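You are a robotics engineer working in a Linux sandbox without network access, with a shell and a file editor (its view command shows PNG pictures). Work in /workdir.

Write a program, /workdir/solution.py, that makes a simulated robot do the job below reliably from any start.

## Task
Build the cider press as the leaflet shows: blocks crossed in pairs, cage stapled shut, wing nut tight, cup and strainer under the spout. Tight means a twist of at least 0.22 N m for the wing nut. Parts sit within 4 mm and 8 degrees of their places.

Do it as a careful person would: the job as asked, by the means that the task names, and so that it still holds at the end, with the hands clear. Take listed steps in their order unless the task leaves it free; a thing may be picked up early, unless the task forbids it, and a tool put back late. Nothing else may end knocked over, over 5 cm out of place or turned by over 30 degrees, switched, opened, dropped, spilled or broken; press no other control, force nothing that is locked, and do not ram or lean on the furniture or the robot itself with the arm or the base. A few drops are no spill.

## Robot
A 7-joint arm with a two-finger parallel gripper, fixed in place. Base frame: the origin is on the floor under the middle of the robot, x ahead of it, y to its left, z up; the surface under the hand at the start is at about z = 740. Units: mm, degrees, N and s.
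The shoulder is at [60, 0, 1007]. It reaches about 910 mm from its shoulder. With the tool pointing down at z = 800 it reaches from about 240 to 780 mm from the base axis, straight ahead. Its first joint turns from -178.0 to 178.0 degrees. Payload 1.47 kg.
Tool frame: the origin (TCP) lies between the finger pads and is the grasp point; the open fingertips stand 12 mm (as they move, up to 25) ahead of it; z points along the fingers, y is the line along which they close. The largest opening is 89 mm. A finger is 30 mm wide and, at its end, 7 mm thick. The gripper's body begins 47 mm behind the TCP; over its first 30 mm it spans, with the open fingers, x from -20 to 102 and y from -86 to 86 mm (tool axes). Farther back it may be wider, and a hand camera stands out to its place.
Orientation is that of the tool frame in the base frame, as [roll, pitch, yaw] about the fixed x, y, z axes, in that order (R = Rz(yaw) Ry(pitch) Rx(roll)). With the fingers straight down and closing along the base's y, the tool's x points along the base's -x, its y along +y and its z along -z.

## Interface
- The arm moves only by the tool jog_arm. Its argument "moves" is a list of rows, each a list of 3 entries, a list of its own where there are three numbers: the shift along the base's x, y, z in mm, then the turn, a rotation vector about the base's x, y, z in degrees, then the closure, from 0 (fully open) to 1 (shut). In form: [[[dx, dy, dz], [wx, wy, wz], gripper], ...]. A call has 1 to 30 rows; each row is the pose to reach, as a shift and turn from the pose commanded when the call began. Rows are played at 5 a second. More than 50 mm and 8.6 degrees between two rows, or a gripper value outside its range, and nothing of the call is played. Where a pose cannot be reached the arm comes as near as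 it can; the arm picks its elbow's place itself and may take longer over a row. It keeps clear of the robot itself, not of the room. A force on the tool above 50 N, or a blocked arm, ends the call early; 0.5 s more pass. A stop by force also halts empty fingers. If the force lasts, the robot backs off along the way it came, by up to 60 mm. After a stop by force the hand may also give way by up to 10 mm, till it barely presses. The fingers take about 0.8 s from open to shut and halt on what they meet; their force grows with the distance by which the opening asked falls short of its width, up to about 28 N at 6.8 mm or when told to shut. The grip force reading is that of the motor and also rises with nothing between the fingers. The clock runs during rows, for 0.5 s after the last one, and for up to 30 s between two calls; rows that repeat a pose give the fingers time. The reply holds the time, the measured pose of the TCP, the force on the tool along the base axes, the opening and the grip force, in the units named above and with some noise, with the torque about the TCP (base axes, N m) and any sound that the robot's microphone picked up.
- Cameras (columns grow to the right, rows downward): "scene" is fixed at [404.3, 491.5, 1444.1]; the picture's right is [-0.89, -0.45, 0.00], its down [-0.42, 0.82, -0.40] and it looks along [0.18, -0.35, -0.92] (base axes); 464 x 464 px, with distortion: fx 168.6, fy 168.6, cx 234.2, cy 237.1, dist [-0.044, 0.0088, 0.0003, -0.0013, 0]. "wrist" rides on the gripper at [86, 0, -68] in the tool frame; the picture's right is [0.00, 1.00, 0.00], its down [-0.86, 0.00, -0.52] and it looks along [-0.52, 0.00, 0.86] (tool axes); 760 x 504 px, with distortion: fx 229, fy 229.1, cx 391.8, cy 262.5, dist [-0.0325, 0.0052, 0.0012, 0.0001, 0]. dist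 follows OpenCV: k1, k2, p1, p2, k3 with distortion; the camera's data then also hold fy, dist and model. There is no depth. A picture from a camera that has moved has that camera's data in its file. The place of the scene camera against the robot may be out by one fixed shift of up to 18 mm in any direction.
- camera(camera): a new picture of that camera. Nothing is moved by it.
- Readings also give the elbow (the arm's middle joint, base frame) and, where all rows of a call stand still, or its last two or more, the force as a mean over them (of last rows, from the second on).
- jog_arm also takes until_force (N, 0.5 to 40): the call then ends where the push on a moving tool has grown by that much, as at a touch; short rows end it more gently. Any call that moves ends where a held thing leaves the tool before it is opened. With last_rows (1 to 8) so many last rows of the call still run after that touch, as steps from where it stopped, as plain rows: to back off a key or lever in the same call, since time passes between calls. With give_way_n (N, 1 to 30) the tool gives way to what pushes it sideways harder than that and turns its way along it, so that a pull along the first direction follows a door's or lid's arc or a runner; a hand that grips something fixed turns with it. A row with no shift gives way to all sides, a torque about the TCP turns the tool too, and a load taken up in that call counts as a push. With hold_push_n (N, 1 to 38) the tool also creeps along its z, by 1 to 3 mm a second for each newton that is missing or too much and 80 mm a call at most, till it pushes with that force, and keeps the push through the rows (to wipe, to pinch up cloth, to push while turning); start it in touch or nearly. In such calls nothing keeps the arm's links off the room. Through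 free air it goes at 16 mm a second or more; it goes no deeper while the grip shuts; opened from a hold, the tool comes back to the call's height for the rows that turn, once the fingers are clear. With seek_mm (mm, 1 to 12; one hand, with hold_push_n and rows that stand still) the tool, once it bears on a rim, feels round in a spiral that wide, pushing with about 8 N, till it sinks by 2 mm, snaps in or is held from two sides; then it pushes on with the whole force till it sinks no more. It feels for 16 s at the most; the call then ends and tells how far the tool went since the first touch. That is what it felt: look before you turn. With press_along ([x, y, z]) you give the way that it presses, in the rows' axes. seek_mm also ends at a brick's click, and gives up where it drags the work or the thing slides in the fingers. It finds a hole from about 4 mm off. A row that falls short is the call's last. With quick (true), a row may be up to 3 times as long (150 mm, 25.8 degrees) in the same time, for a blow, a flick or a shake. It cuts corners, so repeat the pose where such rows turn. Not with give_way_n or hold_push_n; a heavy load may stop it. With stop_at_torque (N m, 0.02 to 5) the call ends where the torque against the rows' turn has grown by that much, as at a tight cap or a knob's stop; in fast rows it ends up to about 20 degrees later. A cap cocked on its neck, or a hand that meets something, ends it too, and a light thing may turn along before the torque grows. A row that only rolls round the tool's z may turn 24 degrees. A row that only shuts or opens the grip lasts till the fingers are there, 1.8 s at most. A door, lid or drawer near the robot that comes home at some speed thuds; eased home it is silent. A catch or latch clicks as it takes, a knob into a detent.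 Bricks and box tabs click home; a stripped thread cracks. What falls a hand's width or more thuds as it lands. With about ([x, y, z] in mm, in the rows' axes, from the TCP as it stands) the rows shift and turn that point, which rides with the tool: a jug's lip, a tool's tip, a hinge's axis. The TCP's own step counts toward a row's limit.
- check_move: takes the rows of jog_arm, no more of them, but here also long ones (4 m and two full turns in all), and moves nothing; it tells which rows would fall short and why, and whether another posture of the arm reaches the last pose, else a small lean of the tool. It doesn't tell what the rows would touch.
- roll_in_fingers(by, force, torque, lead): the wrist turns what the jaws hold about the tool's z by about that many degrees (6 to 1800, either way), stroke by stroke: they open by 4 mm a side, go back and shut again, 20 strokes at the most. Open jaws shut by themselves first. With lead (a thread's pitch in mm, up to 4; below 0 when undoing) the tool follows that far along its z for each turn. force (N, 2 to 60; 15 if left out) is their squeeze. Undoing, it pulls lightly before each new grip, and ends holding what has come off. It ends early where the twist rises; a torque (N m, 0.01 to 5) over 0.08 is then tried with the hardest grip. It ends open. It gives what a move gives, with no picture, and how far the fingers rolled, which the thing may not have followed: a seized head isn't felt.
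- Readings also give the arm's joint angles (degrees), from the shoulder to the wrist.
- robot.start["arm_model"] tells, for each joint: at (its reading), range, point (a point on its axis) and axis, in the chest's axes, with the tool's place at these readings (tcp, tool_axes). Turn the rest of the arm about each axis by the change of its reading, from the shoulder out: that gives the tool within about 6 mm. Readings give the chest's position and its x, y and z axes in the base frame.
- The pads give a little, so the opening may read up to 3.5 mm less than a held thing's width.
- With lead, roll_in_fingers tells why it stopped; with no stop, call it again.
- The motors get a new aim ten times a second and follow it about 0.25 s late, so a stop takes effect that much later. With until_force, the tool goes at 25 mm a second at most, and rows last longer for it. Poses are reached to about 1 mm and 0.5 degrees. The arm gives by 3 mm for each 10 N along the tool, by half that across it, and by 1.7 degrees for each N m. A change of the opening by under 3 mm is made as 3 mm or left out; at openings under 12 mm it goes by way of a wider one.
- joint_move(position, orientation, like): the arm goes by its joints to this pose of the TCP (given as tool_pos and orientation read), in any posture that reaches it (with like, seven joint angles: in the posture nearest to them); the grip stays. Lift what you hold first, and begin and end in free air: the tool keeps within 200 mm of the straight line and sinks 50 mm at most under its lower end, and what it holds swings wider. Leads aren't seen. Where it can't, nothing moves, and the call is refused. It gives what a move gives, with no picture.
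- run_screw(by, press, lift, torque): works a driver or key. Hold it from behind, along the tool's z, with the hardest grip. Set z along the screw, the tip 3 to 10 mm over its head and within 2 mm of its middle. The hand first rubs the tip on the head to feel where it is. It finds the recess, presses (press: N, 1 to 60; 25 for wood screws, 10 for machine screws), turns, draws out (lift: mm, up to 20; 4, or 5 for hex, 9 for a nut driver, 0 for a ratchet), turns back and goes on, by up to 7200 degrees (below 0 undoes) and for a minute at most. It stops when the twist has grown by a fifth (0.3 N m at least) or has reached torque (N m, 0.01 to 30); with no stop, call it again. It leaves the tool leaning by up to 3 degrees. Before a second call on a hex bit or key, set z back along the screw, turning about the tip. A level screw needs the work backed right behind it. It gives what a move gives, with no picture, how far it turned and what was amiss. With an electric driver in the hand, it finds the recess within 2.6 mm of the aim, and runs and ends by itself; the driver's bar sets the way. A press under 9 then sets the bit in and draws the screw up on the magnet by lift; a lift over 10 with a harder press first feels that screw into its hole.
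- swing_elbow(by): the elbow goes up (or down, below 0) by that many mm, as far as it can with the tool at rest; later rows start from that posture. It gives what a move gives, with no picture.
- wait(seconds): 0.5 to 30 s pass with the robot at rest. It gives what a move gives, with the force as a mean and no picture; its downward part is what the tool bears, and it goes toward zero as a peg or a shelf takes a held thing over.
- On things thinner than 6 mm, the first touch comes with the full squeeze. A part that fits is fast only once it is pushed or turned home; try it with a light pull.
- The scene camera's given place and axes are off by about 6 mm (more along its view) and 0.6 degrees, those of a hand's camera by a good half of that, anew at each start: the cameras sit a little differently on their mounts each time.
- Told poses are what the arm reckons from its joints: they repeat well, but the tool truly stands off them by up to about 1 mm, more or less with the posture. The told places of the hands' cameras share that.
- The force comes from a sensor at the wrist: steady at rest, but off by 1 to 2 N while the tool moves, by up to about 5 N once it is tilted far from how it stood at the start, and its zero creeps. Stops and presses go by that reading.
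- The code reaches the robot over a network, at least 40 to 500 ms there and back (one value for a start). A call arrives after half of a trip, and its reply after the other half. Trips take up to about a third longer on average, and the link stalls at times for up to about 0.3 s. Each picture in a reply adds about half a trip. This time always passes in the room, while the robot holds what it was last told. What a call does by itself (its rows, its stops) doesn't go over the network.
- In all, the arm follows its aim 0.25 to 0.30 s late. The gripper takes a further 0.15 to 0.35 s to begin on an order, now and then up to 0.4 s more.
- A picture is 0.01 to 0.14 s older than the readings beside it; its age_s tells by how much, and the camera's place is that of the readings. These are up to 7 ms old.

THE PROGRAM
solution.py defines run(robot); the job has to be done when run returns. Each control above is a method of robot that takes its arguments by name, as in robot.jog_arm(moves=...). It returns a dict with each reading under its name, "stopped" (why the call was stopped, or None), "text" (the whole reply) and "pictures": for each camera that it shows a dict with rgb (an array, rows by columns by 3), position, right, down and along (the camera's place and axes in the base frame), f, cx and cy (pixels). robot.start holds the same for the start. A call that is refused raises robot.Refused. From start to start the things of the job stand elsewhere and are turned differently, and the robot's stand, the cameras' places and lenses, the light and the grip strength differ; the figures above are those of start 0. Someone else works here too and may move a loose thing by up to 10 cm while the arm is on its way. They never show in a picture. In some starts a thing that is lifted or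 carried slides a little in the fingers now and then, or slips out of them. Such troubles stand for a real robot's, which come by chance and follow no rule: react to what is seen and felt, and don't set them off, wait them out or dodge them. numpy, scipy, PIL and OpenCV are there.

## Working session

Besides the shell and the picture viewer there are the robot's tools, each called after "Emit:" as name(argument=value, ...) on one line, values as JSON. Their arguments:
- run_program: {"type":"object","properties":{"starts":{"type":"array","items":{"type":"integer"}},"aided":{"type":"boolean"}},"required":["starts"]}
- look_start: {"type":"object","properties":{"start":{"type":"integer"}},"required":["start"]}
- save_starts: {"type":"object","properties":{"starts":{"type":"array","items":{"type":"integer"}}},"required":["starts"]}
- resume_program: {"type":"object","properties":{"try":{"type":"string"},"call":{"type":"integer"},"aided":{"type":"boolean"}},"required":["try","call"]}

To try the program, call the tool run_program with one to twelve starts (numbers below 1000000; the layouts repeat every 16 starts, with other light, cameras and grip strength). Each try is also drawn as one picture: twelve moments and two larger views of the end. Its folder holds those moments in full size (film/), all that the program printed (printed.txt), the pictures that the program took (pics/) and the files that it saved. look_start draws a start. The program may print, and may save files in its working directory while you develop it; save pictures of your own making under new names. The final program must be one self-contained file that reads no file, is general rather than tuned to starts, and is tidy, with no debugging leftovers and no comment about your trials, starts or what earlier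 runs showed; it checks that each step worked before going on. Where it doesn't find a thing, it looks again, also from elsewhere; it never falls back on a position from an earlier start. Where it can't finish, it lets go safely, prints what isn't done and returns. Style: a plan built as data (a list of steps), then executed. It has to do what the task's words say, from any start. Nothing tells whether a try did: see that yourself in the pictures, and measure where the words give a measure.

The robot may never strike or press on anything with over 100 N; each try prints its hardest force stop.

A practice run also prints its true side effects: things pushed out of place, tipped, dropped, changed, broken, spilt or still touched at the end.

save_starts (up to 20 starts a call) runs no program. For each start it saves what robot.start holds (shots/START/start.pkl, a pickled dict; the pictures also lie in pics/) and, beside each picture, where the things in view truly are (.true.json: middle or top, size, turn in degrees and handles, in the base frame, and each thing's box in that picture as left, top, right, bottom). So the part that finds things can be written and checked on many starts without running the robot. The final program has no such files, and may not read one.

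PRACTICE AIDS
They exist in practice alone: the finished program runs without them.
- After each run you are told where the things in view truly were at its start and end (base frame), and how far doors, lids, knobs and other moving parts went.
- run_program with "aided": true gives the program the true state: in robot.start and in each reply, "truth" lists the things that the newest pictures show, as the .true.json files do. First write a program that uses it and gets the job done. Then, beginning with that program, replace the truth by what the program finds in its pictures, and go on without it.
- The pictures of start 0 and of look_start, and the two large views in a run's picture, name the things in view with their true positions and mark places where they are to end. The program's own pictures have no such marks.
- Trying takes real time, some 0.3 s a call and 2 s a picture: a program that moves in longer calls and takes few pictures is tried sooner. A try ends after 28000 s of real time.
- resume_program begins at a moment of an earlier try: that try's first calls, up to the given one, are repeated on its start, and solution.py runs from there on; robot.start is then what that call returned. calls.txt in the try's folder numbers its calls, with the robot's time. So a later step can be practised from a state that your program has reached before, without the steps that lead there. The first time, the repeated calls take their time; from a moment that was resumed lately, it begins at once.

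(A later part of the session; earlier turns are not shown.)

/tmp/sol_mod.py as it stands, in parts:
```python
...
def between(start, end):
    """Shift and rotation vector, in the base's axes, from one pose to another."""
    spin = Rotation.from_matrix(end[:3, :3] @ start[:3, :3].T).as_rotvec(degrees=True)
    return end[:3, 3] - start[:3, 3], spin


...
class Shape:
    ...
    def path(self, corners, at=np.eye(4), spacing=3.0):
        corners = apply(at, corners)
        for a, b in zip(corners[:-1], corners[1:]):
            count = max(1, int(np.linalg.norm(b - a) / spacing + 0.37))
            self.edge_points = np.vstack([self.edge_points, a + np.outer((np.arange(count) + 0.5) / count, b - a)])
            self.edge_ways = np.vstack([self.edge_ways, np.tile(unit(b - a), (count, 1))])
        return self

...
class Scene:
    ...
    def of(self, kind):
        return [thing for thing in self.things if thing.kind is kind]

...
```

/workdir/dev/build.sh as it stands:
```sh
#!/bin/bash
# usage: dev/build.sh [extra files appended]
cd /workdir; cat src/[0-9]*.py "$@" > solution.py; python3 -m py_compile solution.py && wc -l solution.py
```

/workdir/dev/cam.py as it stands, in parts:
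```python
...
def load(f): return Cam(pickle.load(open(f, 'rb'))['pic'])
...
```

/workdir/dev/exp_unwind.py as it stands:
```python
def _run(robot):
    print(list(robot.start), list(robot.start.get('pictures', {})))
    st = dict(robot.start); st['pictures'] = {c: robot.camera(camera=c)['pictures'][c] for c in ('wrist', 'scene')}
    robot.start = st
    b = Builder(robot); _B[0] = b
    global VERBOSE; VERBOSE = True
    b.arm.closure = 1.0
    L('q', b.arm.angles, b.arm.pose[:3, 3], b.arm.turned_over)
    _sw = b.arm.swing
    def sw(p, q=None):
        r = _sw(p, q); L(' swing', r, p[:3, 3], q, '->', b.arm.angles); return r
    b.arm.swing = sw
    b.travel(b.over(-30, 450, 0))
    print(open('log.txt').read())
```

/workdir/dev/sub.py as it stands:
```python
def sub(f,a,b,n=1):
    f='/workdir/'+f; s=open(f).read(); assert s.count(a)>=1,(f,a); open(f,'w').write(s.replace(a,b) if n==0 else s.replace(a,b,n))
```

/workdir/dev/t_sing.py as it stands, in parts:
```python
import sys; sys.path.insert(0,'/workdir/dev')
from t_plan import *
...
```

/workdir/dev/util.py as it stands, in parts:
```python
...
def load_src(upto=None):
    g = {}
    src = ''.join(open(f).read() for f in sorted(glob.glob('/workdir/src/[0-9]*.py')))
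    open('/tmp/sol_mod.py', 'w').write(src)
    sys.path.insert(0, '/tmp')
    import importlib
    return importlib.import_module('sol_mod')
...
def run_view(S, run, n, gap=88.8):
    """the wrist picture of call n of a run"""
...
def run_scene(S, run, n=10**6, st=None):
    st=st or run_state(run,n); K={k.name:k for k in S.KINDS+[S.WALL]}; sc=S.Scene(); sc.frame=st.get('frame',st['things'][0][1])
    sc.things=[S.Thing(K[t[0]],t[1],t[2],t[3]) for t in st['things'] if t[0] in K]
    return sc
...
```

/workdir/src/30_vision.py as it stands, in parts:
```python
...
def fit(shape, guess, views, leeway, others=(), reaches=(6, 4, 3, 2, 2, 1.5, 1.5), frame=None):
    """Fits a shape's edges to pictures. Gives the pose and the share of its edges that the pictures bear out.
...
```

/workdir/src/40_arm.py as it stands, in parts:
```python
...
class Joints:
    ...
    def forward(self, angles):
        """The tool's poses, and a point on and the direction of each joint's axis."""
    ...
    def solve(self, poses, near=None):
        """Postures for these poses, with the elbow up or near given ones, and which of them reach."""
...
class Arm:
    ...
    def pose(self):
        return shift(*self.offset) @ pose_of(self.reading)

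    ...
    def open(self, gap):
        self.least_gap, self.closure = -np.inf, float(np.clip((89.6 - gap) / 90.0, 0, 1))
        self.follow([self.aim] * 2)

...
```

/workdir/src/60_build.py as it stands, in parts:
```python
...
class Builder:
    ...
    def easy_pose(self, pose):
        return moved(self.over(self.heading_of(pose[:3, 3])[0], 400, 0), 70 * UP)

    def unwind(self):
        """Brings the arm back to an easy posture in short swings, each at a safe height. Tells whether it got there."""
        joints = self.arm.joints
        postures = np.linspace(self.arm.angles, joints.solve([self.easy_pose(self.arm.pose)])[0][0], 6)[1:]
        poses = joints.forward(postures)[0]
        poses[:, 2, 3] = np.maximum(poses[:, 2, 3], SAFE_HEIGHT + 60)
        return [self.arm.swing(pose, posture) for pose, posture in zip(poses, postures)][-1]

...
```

View /workdir/runs/023_start47/film.png

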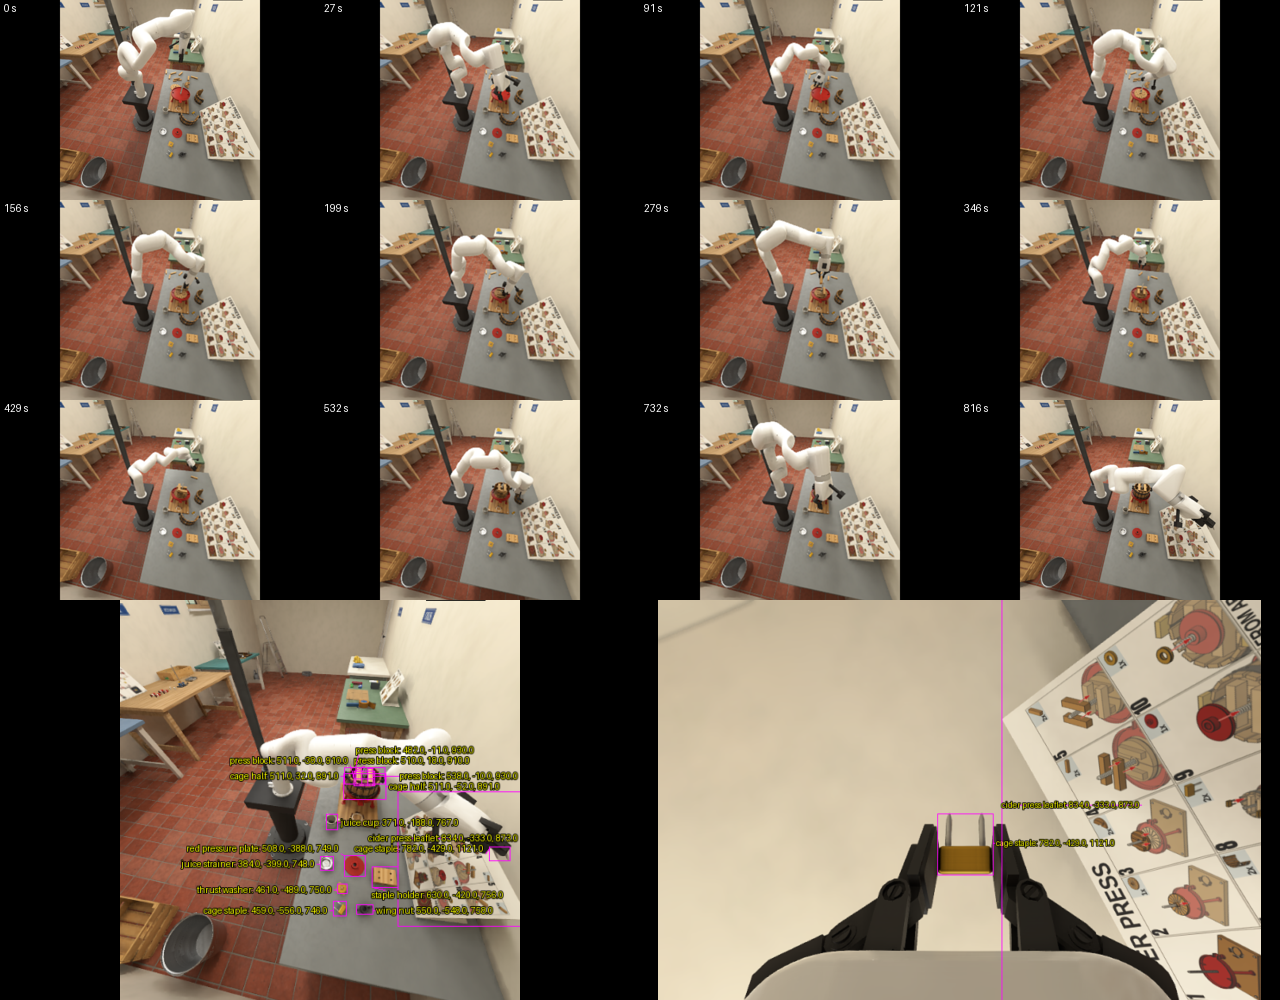

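```bash
cd /workdir; cat > /tmp/p10.py <<'EOF'
import sys; sys.path.insert(0,'/workdir/dev')
from sub import sub
sub('src/60_build.py','''        joints = self.arm.joints
        postures = np.linspace(self.arm.angles, joints.solve([self.easy_pose(self.arm.pose)])[0][0], 6)[1:]
        poses = joints.forward(postures)[0]
''','''        now, easy = self.arm.angles, self.arm.joints.solve([self.easy_pose(self.arm.pose)])[0][0]
        postures = np.linspace(now, easy, int(np.abs(easy - now).max() / 12) + 2)[1:]
        poses = self.arm.joints.forward(postures)[0]
''')
EOF
python /tmp/p10.py; bash dev/build.sh dev/log.py dev/exp_unwind.py
```

```text
2359 solution.py
```

Emit:
resume_program(try="022_start47", call=407)

```text
start 47: the program ran to its end; ended at 830 s after 17 calls; force stops 0; side effects: cider staple1 is still touched; picture: runs/026_start47/film.png
truly, at the start (base frame, mm): drain disc middle [463.0, 191.0, 752.0], turned 109.0 degrees; half-moon board middle [469.0, 365.0, 753.0], turned 116.0 degrees; half-moon board middle [611.0, 278.0, 753.0], turned 168.0 degrees; press block middle [363.0, 405.0, 750.0], turned -92.0 degrees; press block middle [410.0, 514.0, 750.0], turned -144.0 degrees; press block middle [298.0, 527.0, 750.0], turned 96.0 degrees; press block middle [524.0, 518.0, 750.0], turned -120.0 degrees; press block middle [639.0, 422.0, 750.0], turned -96.0 degrees; press block middle [726.0, 457.0, 750.0], turned -21.0 degrees; cage half middle [726.0, 39.0, 787.0], turned 173.0 degrees; cage half middle [600.0, -272.0, 787.0], turned -90.0 degrees; cage staple middle [459.0, -556.0, 746.0], turned 62.0 degrees; cage staple middle [673.0, -168.0, 746.0], turned -134.0 degrees; red pressure plate middle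 [508.0, -388.0, 749.0], turned -65.0 degrees; thrust washer middle [461.0, -489.0, 750.0], turned -106.0 degrees; juice cup middle [371.0, -188.0, 767.0], turned 123.0 degrees
truly, at the end (base frame, mm): drain disc middle [510.0, -10.0, 856.0], turned -11.0 degrees; half-moon board middle [511.0, 23.0, 867.0], turned 90.0 degrees; half-moon board middle [511.0, -44.0, 867.0], turned -90.0 degrees; press block middle [538.0, -10.0, 890.0], turned 90.0 degrees; press block middle [510.0, 18.0, 910.0], turned -180.0 degrees; press block middle [482.0, -9.0, 890.0], turned 90.0 degrees; press block middle [511.0, -38.0, 910.0], turned -180.0 degrees; press block middle [482.0, -11.0, 930.0], turned -90.0 degrees; press block middle [538.0, -10.0, 930.0], turned -90.0 degrees; cage half middle [511.0, -52.0, 891.0], turned -90.0 degrees; cage half middle [511.0, 32.0, 891.0], turned 90.0 degrees; cage staple middle [459.0, -556.0, 746.0], turned 62.0 degrees; cage staple middle [446.0, -222.0, 1056.0], turned -120.0 degrees; red pressure plate middle [508.0, -388.0, 749.0], turned -65.0 degrees; thrust washer middle [461.0, -489.0, 750.0], turned -106.0 degrees; juice cup middle [371.0, -188.0, 767.0], turned 123.0 degrees
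 762.4 -413.4 1148.4] [-46.8  60.6  76.7  40.4  77.9 -35.8 -28.6] -> [-46.2  59.8  74.2  39.5  80.9 -35.  -29.7]
[6]    joint_move  [ 792.8 -368.1 1238.4] F [ 0.4 -0.8 -0.2] gap 36.1 
[6]  swing True [ 793.1 -368.1 1238.8] [-45.7  53.9  69.7  45.7  70.8 -24.  -26. ] -> [-45.6  54.2  70.5  45.1  71.4 -24.4 -27.5]
[7]    joint_move  [ 813.9 -301.8 1306.1] F [ 0.6 -0.3 -0.9] gap 36.1 
[7]  swing True [ 813.6 -302.  1306.7] [-44.5  47.3  62.7  51.   63.7 -12.2 -23.4] -> [-45.3  48.4  66.   51.2  61.7 -13.4 -24.3]
[8]    joint_move  [ 823.1 -227.6 1344.2] F [-0.4 -0.2  0.3] gap 36.1 
[8]  swing True [ 823.1 -228.5 1344. ] [-43.3  40.6  55.8  56.3  56.6  -0.4 -20.8] -> [-43.   40.5  55.6  56.3  57.4  -0.7 -21.3]
[9]    joint_move  [ 821.2 -163.4 1348.6] F [-0.3 -0.4 -0.4] gap 36.1 
[9]  swing True [ 821.1 -162.5 1349.8] [-42.1  34.   48.8  61.7  49.5  11.3 -18.2] -> [-42.1  33.8  48.6  61.8  49.9  11.2 -18.4]
[10]    joint_move  [ 807.3 -116.9 1329.2] F [-0.4 -0.4  0.1] gap 36.1 
[10]  swing True [ 806.9 -116.  1329.7] [-40.9  27.3  41.8  67.   42.5  23.1 -15.6] -> [-41.2  27.5  42.4  67.   41.4  22.8 -14.6]
[11]    joint_move  [ 778.7  -96.5 1292.9] F [ 0.2 -0.3 -1.3] gap 36.1 
[11]  swing True [ 778.7  -95.9 1293.6] [-39.7  20.7  34.9  72.3  35.4  34.9 -13. ] -> [-41.9  21.   37.8  72.7  33.6  34.1 -12.2]
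[12]    joint_move  [ 734.4 -101.7 1252.5] F [-0.3  0.1  0.2] gap 36.1 
[12]  swing True [ 734.6 -101.9 1252.4] [-38.5  14.   27.9  77.6  28.3  46.7 -10.4] -> [-37.9  14.   27.   77.4  28.9  47.1 -10.8]
[13]    joint_move  [ 673.3 -128.4 1214.8] F [-0.3 -0.4 -0.1] gap 36.1 
[13]  swing True [ 672.9 -127.9 1214.9] [-37.3   7.4  20.9  82.9  21.2  58.5  -7.8] -> [-39.4   7.6  23.1  82.7  20.8  58.5  -7.6]
[14]    joint_move  [ 592.7 -164.5 1186. ] F [0.1 0.  0.3] gap 36.1 
[14]  swing True [ 593.5 -163.8 1186.4] [-36.2   0.7  13.9  88.2  14.2  70.2  -5.2] -> [-41.5   0.4  19.2  88.7  14.1  69.8  -5.1]
[15]    joint_move  [ 498.4 -199.3 1166.3] F [ 0.1 -0.4 -0.8] gap 36.1 
[15]  swing True [ 498.4 -198.5 1167.9] [-35.   -5.9   7.   93.5   7.1  82.   -2.6] -> [-33.4  -5.6   5.4  93.3   7.   82.3  -2.7]
[16]    joint_move  [ 392.9 -222.  1156.9] F [ 0.  -0.1 -0.4] gap 36.1 
[16]  swing True [ 392.5 -222.4 1157.4] [-33.8 -12.6  -0.   98.8  -0.   93.8   0. ] -> [-36.1 -12.7   2.   99.1   0.4  93.5  -0.2]
[17]    joint_move  [ 449.9 -224.7 1087.8] F [ 0.2 -0.3 -0.5] gap 36.1 
[17]  swing True [ 449.7 -225.  1087.4] None -> [-33.9  -5.8   3.7 103.5   0.4  82.   -0.4]
```

```bash
cd /workdir; grep -E 'swing|SETB' runs/026_start47/log.txt | cut -c1-170
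```

```text
[3]  swing False [ 678.1 -416.5 1112.4] [-49.2  73.9  90.6  29.8  92.  -59.3 -33.8] -> [-50.4  80.5  97.6  24.5  99.1 -71.1 -36.4]
[4]  swing False [ 723.2 -429.8 1112.4] [-48.   67.2  83.7  35.1  84.9 -47.5 -31.2] -> [-50.4  80.5  97.6  24.5  99.1 -71.1 -36.4]
[5]  swing True [ 762.4 -413.4 1148.4] [-46.8  60.6  76.7  40.4  77.9 -35.8 -28.6] -> [-46.2  59.8  74.2  39.5  80.9 -35.  -29.7]
[6]  swing True [ 793.1 -368.1 1238.8] [-45.7  53.9  69.7  45.7  70.8 -24.  -26. ] -> [-45.6  54.2  70.5  45.1  71.4 -24.4 -27.5]
[7]  swing True [ 813.6 -302.  1306.7] [-44.5  47.3  62.7  51.   63.7 -12.2 -23.4] -> [-45.3  48.4  66.   51.2  61.7 -13.4 -24.3]
[8]  swing True [ 823.1 -228.5 1344. ] [-43.3  40.6  55.8  56.3  56.6  -0.4 -20.8] -> [-43.   40.5  55.6  56.3  57.4  -0.7 -21.3]
[9]  swing True [ 821.1 -162.5 1349.8] [-42.1  34.   48.8  61.7  49.5  11.3 -18.2] -> [-42.1  33.8  48.6  61.8  49.9  11.2 -18.4]
[10]  swing True [ 806.9 -116.  1329.7] [-40.9  27.3  41.8  67.   42.5  23.1 -15.6] -> [-41.2  27.5  42.4  67.   41.4  22.8 -14.6]
[11]  swing True [ 778.7  -95.9 1293.6] [-39.7  20.7  34.9  72.3  35.4  34.9 -13. ] -> [-41.9  21.   37.8  72.7  33.6  34.1 -12.2]
[12]  swing True [ 734.6 -101.9 1252.4] [-38.5  14.   27.9  77.6  28.3  46.7 -10.4] -> [-37.9  14.   27.   77.4  28.9  47.1 -10.8]
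[13]  swing True [ 672.9 -127.9 1214.9] [-37.3   7.4  20.9  82.9  21.2  58.5  -7.8] -> [-39.4   7.6  23.1  82.7  20.8  58.5  -7.6]
[14]  swing True [ 593.5 -163.8 1186.4] [-36.2   0.7  13.9  88.2  14.2  70.2  -5.2] -> [-41.5   0.4  19.2  88.7  14.1  69.8  -5.1]
[15]  swing True [ 498.4 -198.5 1167.9] [-35.   -5.9   7.   93.5   7.1  82.   -2.6] -> [-33.4  -5.6   5.4  93.3   7.   82.3  -2.7]
[16]  swing True [ 392.5 -222.4 1157.4] [-33.8 -12.6  -0.   98.8  -0.   93.8   0. ] -> [-36.1 -12.7   2.   99.1   0.4  93.5  -0.2]
[17]  swing True [ 449.7 -225.  1087.4] None -> [-33.9  -5.8   3.7 103.5   0.4  82.   -0.4]
```

```bash
cd /workdir; python - <<'EOF'
import pickle,glob
for f in sorted(glob.glob('shots/*/start.pkl')):
    s=pickle.load(open(f,'rb')); print(f.split('/')[1], s['joint angles'], end=' | ')
EOF
echo; awk '/STEP drain/,/STEP half-moon board 1/' runs/022_start56/log.txt | cut -c1-190 | head -24; awk '/STEP block 5/,/STEP pressure/' runs/022_start58/log.txt | grep -E 'STEP|take|SETBACK|LOSE|found|room|SHOVE|placed|stopped|SLID' | cut -c1-165;  grep -E 'wring|placed' runs/022_start58/log.txt | tail -8
```

```text
0 [-90.5, -39.9, 40.8, 107.6, 25.6, 103.3, 129.3] | 1 [68.8, -34.8, -37.0, 104.5, -20.7, 103.7, -148.1] | 10 [60.6, -45.9, -35.9, 121.8, -25.1, 97.3, -149.6] | 11 [99.5, -39.7, -57.4, 101.6, -33.2, 100.5, -137.5] | 12 [87.0, -44.0, -39.0, 103.8, -27.9, 110.6, -133.9] | 13 [53.1, -7.8, 1.2, 94.3, 0.2, 93.6, -125.6] | 14 [-39.0, -12.5, 2.4, 109.2, 0.5, 83.3, 143.3] | 15 [33.6, -2.7, 1.6, 84.9, 0.1, 97.8, -144.8] | 2 [66.7, -41.0, -41.4, 102.6, -27.3, 108.3, -156.2] | 3 [68.2, -32.0, -30.1, 116.0, -15.4, 92.4, -138.6] | 4 [-20.2, 0.9, -5.7, 80.8, 0.1, 98.3, 154.2] | 5 [-36.7, -6.0, 9.3, 99.7, 0.9, 86.2, 152.6] | 6 [-81.0, -47.1, 42.9, 113.4, 30.7, 102.8, 138.9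] | 7 [37.9, -8.9, -0.4, 99.4, -0.1, 89.5, -142.5] | 8 [-36.2, -23.8, -1.5, 114.3, -0.7, 89.4, 142.5] | 9 [-51.5, 5.8, -1.9, 81.1, 0.2, 93.0, 126.7] | 
[28] STEP drain disc t=39 real=303
[30]  take drain disc [330.4 183.7 740.1] -90 lean 41 -> 41 skew 0 w 27.6 cost 2.2 
[34]    jog_arm {'until_force': 10} [336.8 187.6 825.5] F [ 0.1  0.  -0.1] gap 50.0 
[35]    locate drain disc [-0.  -0.  -0.1] [-0.2  0.2 -0. ] sup 0.66
[36]    jog_arm {'until_force': 8} [336.8 186.3 780.4] F [-0.1 -0.4 -0.3] gap 50.0 
[39] SETBACK in grasp : the grip on the drain disc failed
[42]    update ('drain disc', array([330.3, 183.6]), array([375.1, 140.7]), np.True_, True)
[42]  take drain disc [375.1 140.7 740. ] 0 lean 37 -> 37 skew 0 w 27.6 cost 3.0 
[46]    jog_arm {'until_force': 10} [353.4 180.6 834.6] F [0.3 0.2 0. ] gap 49.3 
[47]    locate drain disc [ 0.3 -0.6  0. ] [-0.2 -0.2 -0. ] sup 0.71
[48]    jog_arm {'until_force': 8} [373.3 144.5 780.5] F [ 0.3 -0.1  0.1] gap 49.3 
[50]   gap 27.5 of 27.6
[50]   route 37 [114, 154, 151, 139, 94, 104, 163, 163, 228, 268, 303, 308, 308]
[53]    swing_elbow {'by': 60} [ 361.5   -7.3 1036.3] F [-0.2 -0.4 -1.3] gap 27.5 
[55]    swing_elbow {'by': 60} [ 462.3  -64.5 1048. ] F [ 0.   0.3 -1.3] gap 27.5 
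[55]   skim True q [  9.7  10.7 -36.5  94.7  26.5 108.1  33. ]
[56]    held drain disc [-0.6 -0.1 -0.1] [-0.1  0.5  0.1] 
[57]    jog_arm {'until_force': 10} [ 462.1  -64.9 1041.5] F [ 0.1 -0.1 -1.1] gap 27.5 
[58]    held drain disc [-0.6 -0.2 -0. ] [-0.1  0.5  0.1] 
[60]    jog_arm {'until_force': 8} [463.3 -65.8 893.3] F [ 0.   0.1 -1.2] gap 27.5 
[61]    jog_arm {'until_force': 8} [463.6 -65.5 884.6] F [-0.4  0.8  2.8] gap 27.5 
[61]   lowered, short by [-0.7  0.  -1. ] [-0.2 -0.   0.1] offset [-1.4  0.   0.5]
[64]    locate drain disc [-0.   0.3  0.4] [ 0.1  0.1 -0. ] sup 0.89
[65]   placed off [0.6 0.2 0.4] [ 0.1  0.1 -0.1]
[195] STEP block 5 t=396 real=909
[197]  take block [658.7 522.  739.9] -60 lean -36 -> -36 skew -34 w 22 cost 6.7 RELAY
[210]    held block [-2.8 -0.3  5. ] [ 0.3 -7.5  0.1] SLID
[212]    held block [-2.9 -0.5  5. ] [ 0.7 -7.5  0.5] SLID
[220]   placed off [-2.   1.3 -0.2] [-0.   0.   0.9]
[220]  take block [396.4 484.5 739.8] -29 lean -12 -> -12 skew 0 w 22 cost 1.3 
[239]   placed off [-0.7  0.7 -0.1] [-0.1 -0.   0.4]
[239] STEP block 6 t=488 real=1021
[241]  take block [571.5 615.2 740.3] -92 lean -24 -> -24 skew 0 w 22 cost 2.0 
[260]   placed off [-0.2  1.  -0.1] [-0.   0.  -0.5]
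[260] STEP cage half 1 t=528 real=1074
[262]  take cage half [473.3 283.8 740.3] 76 lean 0 -> 0 skew 0 w 11.4 cost 2.9 
[280]   placed off [0.2 0.3 0.4] [-0.  -0.  -0.4]
[280] STEP cage half 2 t=566 real=1128
[282]  take cage half [570.9 142.4 740.1] -45 lean 0 -> 0 skew 0 w 11.4 cost 2.7 
[301]   placed off [0.3 0.2 0.3] [-0.1 -0.1 -0.3]
[301] STEP staple 1 t=606 real=1188
[305]  take staple [ 355.9 -346.5  740.3] -53 lean -55 -> 35 skew 0 w 35 cost 9.8 
[317]    held staple [ 2.4 -0.1  2.8] [ 0.2  4.6 -0.1] SLID
[319]    held staple [ 2.4 -0.1  2.8] [ 0.1  4.2 -0.1] SLID
[319] SETBACK in carry : the staple has slid too far in the fingers
[331]   placed off [-0.1  0.   0.1] [0.  0.  0.3]
[335]  take staple [468.9 426.7 739.7] -149 lean -55 -> 35 skew 0 w 35 cost 6.8 
[347]    held staple [ 2.9 -0.1  3.2] [ 0.   2.  -0.1] SLID
[349]    held staple [ 2.9 -0.1  3.2] [-0.1  1.9  0.1] SLID
[349] SETBACK in carry : the staple has slid too far in the fingers
[361]   placed off [0.6 0.7 0.1] [0. 0. 1.]
[365]  take staple [469.7 427.5 739.7] -149 lean -55 -> 35 skew 0 w 35 cost 6.8 
[385]   placed off [-0.6 -0.3  0.1] [-0.  -0.  -0.4]
[385]  take staple [ 560.6 -270.1  781.9] 90 lean 0 -> 0 skew 0 w 35 cost 0.8 
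[405]   placed off [0.6 0.6 0. ] [-0.  -0.  -0.9]
[405] STEP staple 2 t=828 real=1496
[409]  take staple [ 523.1 -398.2  740.4] 47 lean 0 -> 0 skew 0 w 35 cost 0.0 RELAY
[432]   placed off [ 0.4 -0.6  0. ] [-0.  -0.   0.2]
[436]  take staple [469.3 427.1 739.6] -149 lean -55 -> 35 skew 0 w 35 cost 6.8 
[456]   placed off [-1.4  1.2 -0.2] [-0.  -0.  -0.1]
[456]  take staple [ 559.8 -268.3  781.7] 90 lean 0 -> 0 skew 0 w 35 cost 0.5 
[476]   placed off [0.2 0.1 1.8] [ 0.2  0.7 -0.2]
[476] STEP pressure plate t=972 real=1705
[476]   placed off [0.2 0.1 1.8] [ 0.2  0.7 -0.2]
[498]   placed off [-0.5  0.5 -0.2] [ 0.   0.  -0.1]
[521]   placed off [ 0.7 -0.7  0. ] [-0.  -0.   0.3]
[543]   placed off [ 0.   0.9 -0.1] [-0.   0.  -1.4]
[611]   wring False idle -0.02 twist 0.19
[648]   wring True idle -0.02 twist 0.39
[679]   placed off [ 0.3  0.1 -0.1] [ 0.1 -0.   0.4]
[699]   placed off [-0.1 -0.9 -0.7] [-0.   0.   0.3]
```

```bash
cd /workdir; cat > dev/t_58.py <<'EOF'
import sys; sys.path.insert(0,'/workdir/dev')
from util import *
S=load_src(); np.set_printoptions(precision=1,suppress=True,linewidth=190)
run='022_start58'; ims=[]
for n in (259,275,279,296,300,399,404,470,475,492,497,520,542,550,580,606,616,630,642,652):
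    for m in (n,n+1,n-1,n+2,n-2,n+3):
        try: v=run_view(S,run,m,50); break
        except ValueError: pass
    sc=run_scene(S,run,max(m,262)); bl=[t for t in sc.of(S.BLOCK) if t.built and t.pose[2,3]>915]; out=[]
    for t in bl:
        p,s=S.fit(t.kind.shape,t.pose,[v],(3,3,0.5,0.3,0.3,3),[o.body for o in sc.things if o is not t and o.built]); d,r=S.between(t.pose,p); out.append('%s %.1f s%.2f'%(d[:2],r[2],s))
    print(m,out)
EOF
python dev/t_58.py; awk '/STEP wing nut tight/,/STEP cup/' runs/022_start58/log.txt | grep -v '^\[[0-9]*\]    jog_arm {.until' | cut -c1-170 | tail -32
```

```text
259 ['[-0.7  0.4] 0.3 s0.97', '[-0.  0.] 0.0 s1.00']
274 ['[-1.5 -1. ] 0.1 s0.88', '[-0.7 -2.3] -0.1 s0.90']
279 ['[-1.6 -0.6] 0.0 s0.71', '[-0.5 -0.6] -0.2 s0.88']
295 ['[-1.3  1.5] -0.3 s0.87', '[-0.7  1.2] -0.3 s0.94']
300 ['[-1.4  1.1] -0.1 s0.82', '[-0.6  0.4] -0.2 s0.95']
399 ['[-2.3 -1.7] 0.0 s0.66', '[-1.1  0. ] -0.5 s0.29']
404 ['[-2.1  0.1] 0.1 s0.92', '[-1.  0.] -0.3 s0.87']
470 ['[-0.3  0.2] -0.1 s0.99', '[ 0.2 -0.3] -0.2 s0.92']
475 ['[-0.2  0.2] -0.1 s0.99', '[ 0.3 -0.4] -0.2 s0.89']
492 ['[-0.2  0.7] -0.6 s0.45', '[0.3 0.3] -0.3 s0.77']
497 ['[-0.9 -1.2] 2.6 s0.50', '[0.1 1.2] 1.9 s0.53']
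520 ['[-0.9 -0.8] 2.7 s0.88', '[-0.1  1.6] 2.0 s0.89']
542 ['[ 0.3 -0.9] 1.5 s0.65', '[0.2 1.5] 1.9 s0.78']
553 ['[-0.5 -0.4] 2.9 s0.72', '[0.5 1.7] 1.8 s0.87']
583 ['[ 0.5 -0.9] 1.4 s0.73', '[0.5 1.2] 1.8 s0.88']
609 ['[ 0.5 -0.9] 1.4 s0.73', '[0.5 1.2] 1.8 s0.88']
619 ['[ 0.4 -0.6] 1.5 s0.80', '[0.6 1.4] 1.5 s0.90']
631 ['[ 0.4 -0.6] 1.4 s0.75', '[0.6 1.6] 1.5 s0.93']
645 ['[ 0.4 -0.6] 1.4 s0.75', '[0.6 1.6] 1.5 s0.93']
654 ['[-0.9 -2.2] 3.5 s0.85', '[-0.2  0.6] 2.2 s0.95']
[543] STEP wing nut tight t=1090 real=1886
[547]    locate wing nut [ 0.2 -1.   1.5] [ 0.5 -0.3  0.7] sup 0.64
[551]    jog_arm {'stop_at_torque': 0.15} [ 409.   139.6 1001. ] F [5.  2.5 0.1] gap 29.9 
[553]    locate wing nut [ 0.2  0.6 -0.3] [ 0.3  0.4 -0.5] sup 0.59
[557]    jog_arm {'stop_at_torque': 0.15} [ 409.   140.1 1000.2] F [5.4 4.4 0.1] gap 29.9 
[559]    locate wing nut [-0.2 -0.2 -0.4] [-0.6 -0.1  0.1] sup 0.67
[563]    jog_arm {'stop_at_torque': 0.15} [408.4 141.5 999.2] F [ 4.4 10.5  0.3] gap 29.9 
[565]    locate wing nut [ 0.7 -0.6 -1.7] [-0.9 -0.3 -0.2] sup 0.68
[569]    jog_arm {'stop_at_torque': 0.15} [409.5 137.9 996.4] F [8.9 9.  0. ] gap 27.6 
[571]    locate wing nut [-1.1  3.2  0.4] [ -0.1  -0.5 -22.9] sup 0.49
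[575]    jog_arm {'stop_at_torque': 0.15} [409.5 137.9 995.8] F [9.4 8.  0. ] gap 27.6 
[577]    locate wing nut [-0.6  3.   0.1] [  0.4   0.6 -23.6] sup 0.55
[581]    jog_arm {'stop_at_torque': 0.15} [408. 143. 995.] F [ 9.4 16.3  0. ] gap 29.9 
[583]    locate wing nut [ 0.4 -0.8 -1.3] [ 0.4 -0.3  0.7] sup 0.61
[587]    jog_arm {'stop_at_torque': 0.15} [409.3 138.8 993.3] F [13.4 14.5 -0.1] gap 27.6 
[589]    locate wing nut [-1.   2.7  0.7] [  0.4   0.8 -23.3] sup 0.60
[593]    jog_arm {'stop_at_torque': 0.15} [401.9 140.6 993.2] F [ 1.8  2.9 -0.1] gap 29.9 stopped in row 6: the torque grew by the amount asked; the commanded pose is now
[611]   wring False idle -0.02 twist 0.19
[613]    locate wing nut [ 2.2 -6.6  2. ] [-0.9 -0.   1.9] sup 0.69
[617]    jog_arm {'stop_at_torque': 0.15} [409.5 137.7 994.9] F [18.7 11.2  0. ] gap 27.6 
[619]    locate wing nut [-0.2  0.5 -0.6] [ -1.2   0.6 -22.7] sup 0.55
[623]    jog_arm {'stop_at_torque': 0.15} [409.3 138.9 993. ] F [ 4.5 -2.7  0. ] gap 29.9 
[625]    locate wing nut [-0.1  0.5 -0.4] [-0.1  0.2  4.5] sup 0.54
[629]    jog_arm {'stop_at_torque': 0.15} [409.4 138.7 991.9] F [ 4.  -1.6  0. ] gap 29.9 
[631]    locate wing nut [-0.3  0.6 -0.2] [0.3 0.3 0.6] sup 0.56
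[635]    jog_arm {'stop_at_torque': 0.15} [409.6 138.7 991.3] F [ 1.7 -1.8  0.8] gap 29.9 stopped in row 19: the torque grew by the amount asked; the commanded pose is no
[648]   wring True idle -0.02 twist 0.39
[650]    locate wing nut [-0.2  0.1 -1.1] [-0.9  0.4 23.1] sup 0.61
[652] STEP cup t=1284 real=2190
```

```bash
cd /workdir; bash dev/build.sh dev/log.py; wc -l solution.py src/*.py
```

```text
2345 solution.py
  2345 solution.py
   222 src/10_geometry.py
    89 src/20_hand.py
   284 src/25_parts.py
   352 src/30_vision.py
   123 src/35_scene.py
   215 src/40_arm.py
   397 src/50_plan.py
    37 src/55_steps.py
   523 src/60_build.py
  4587 total
```

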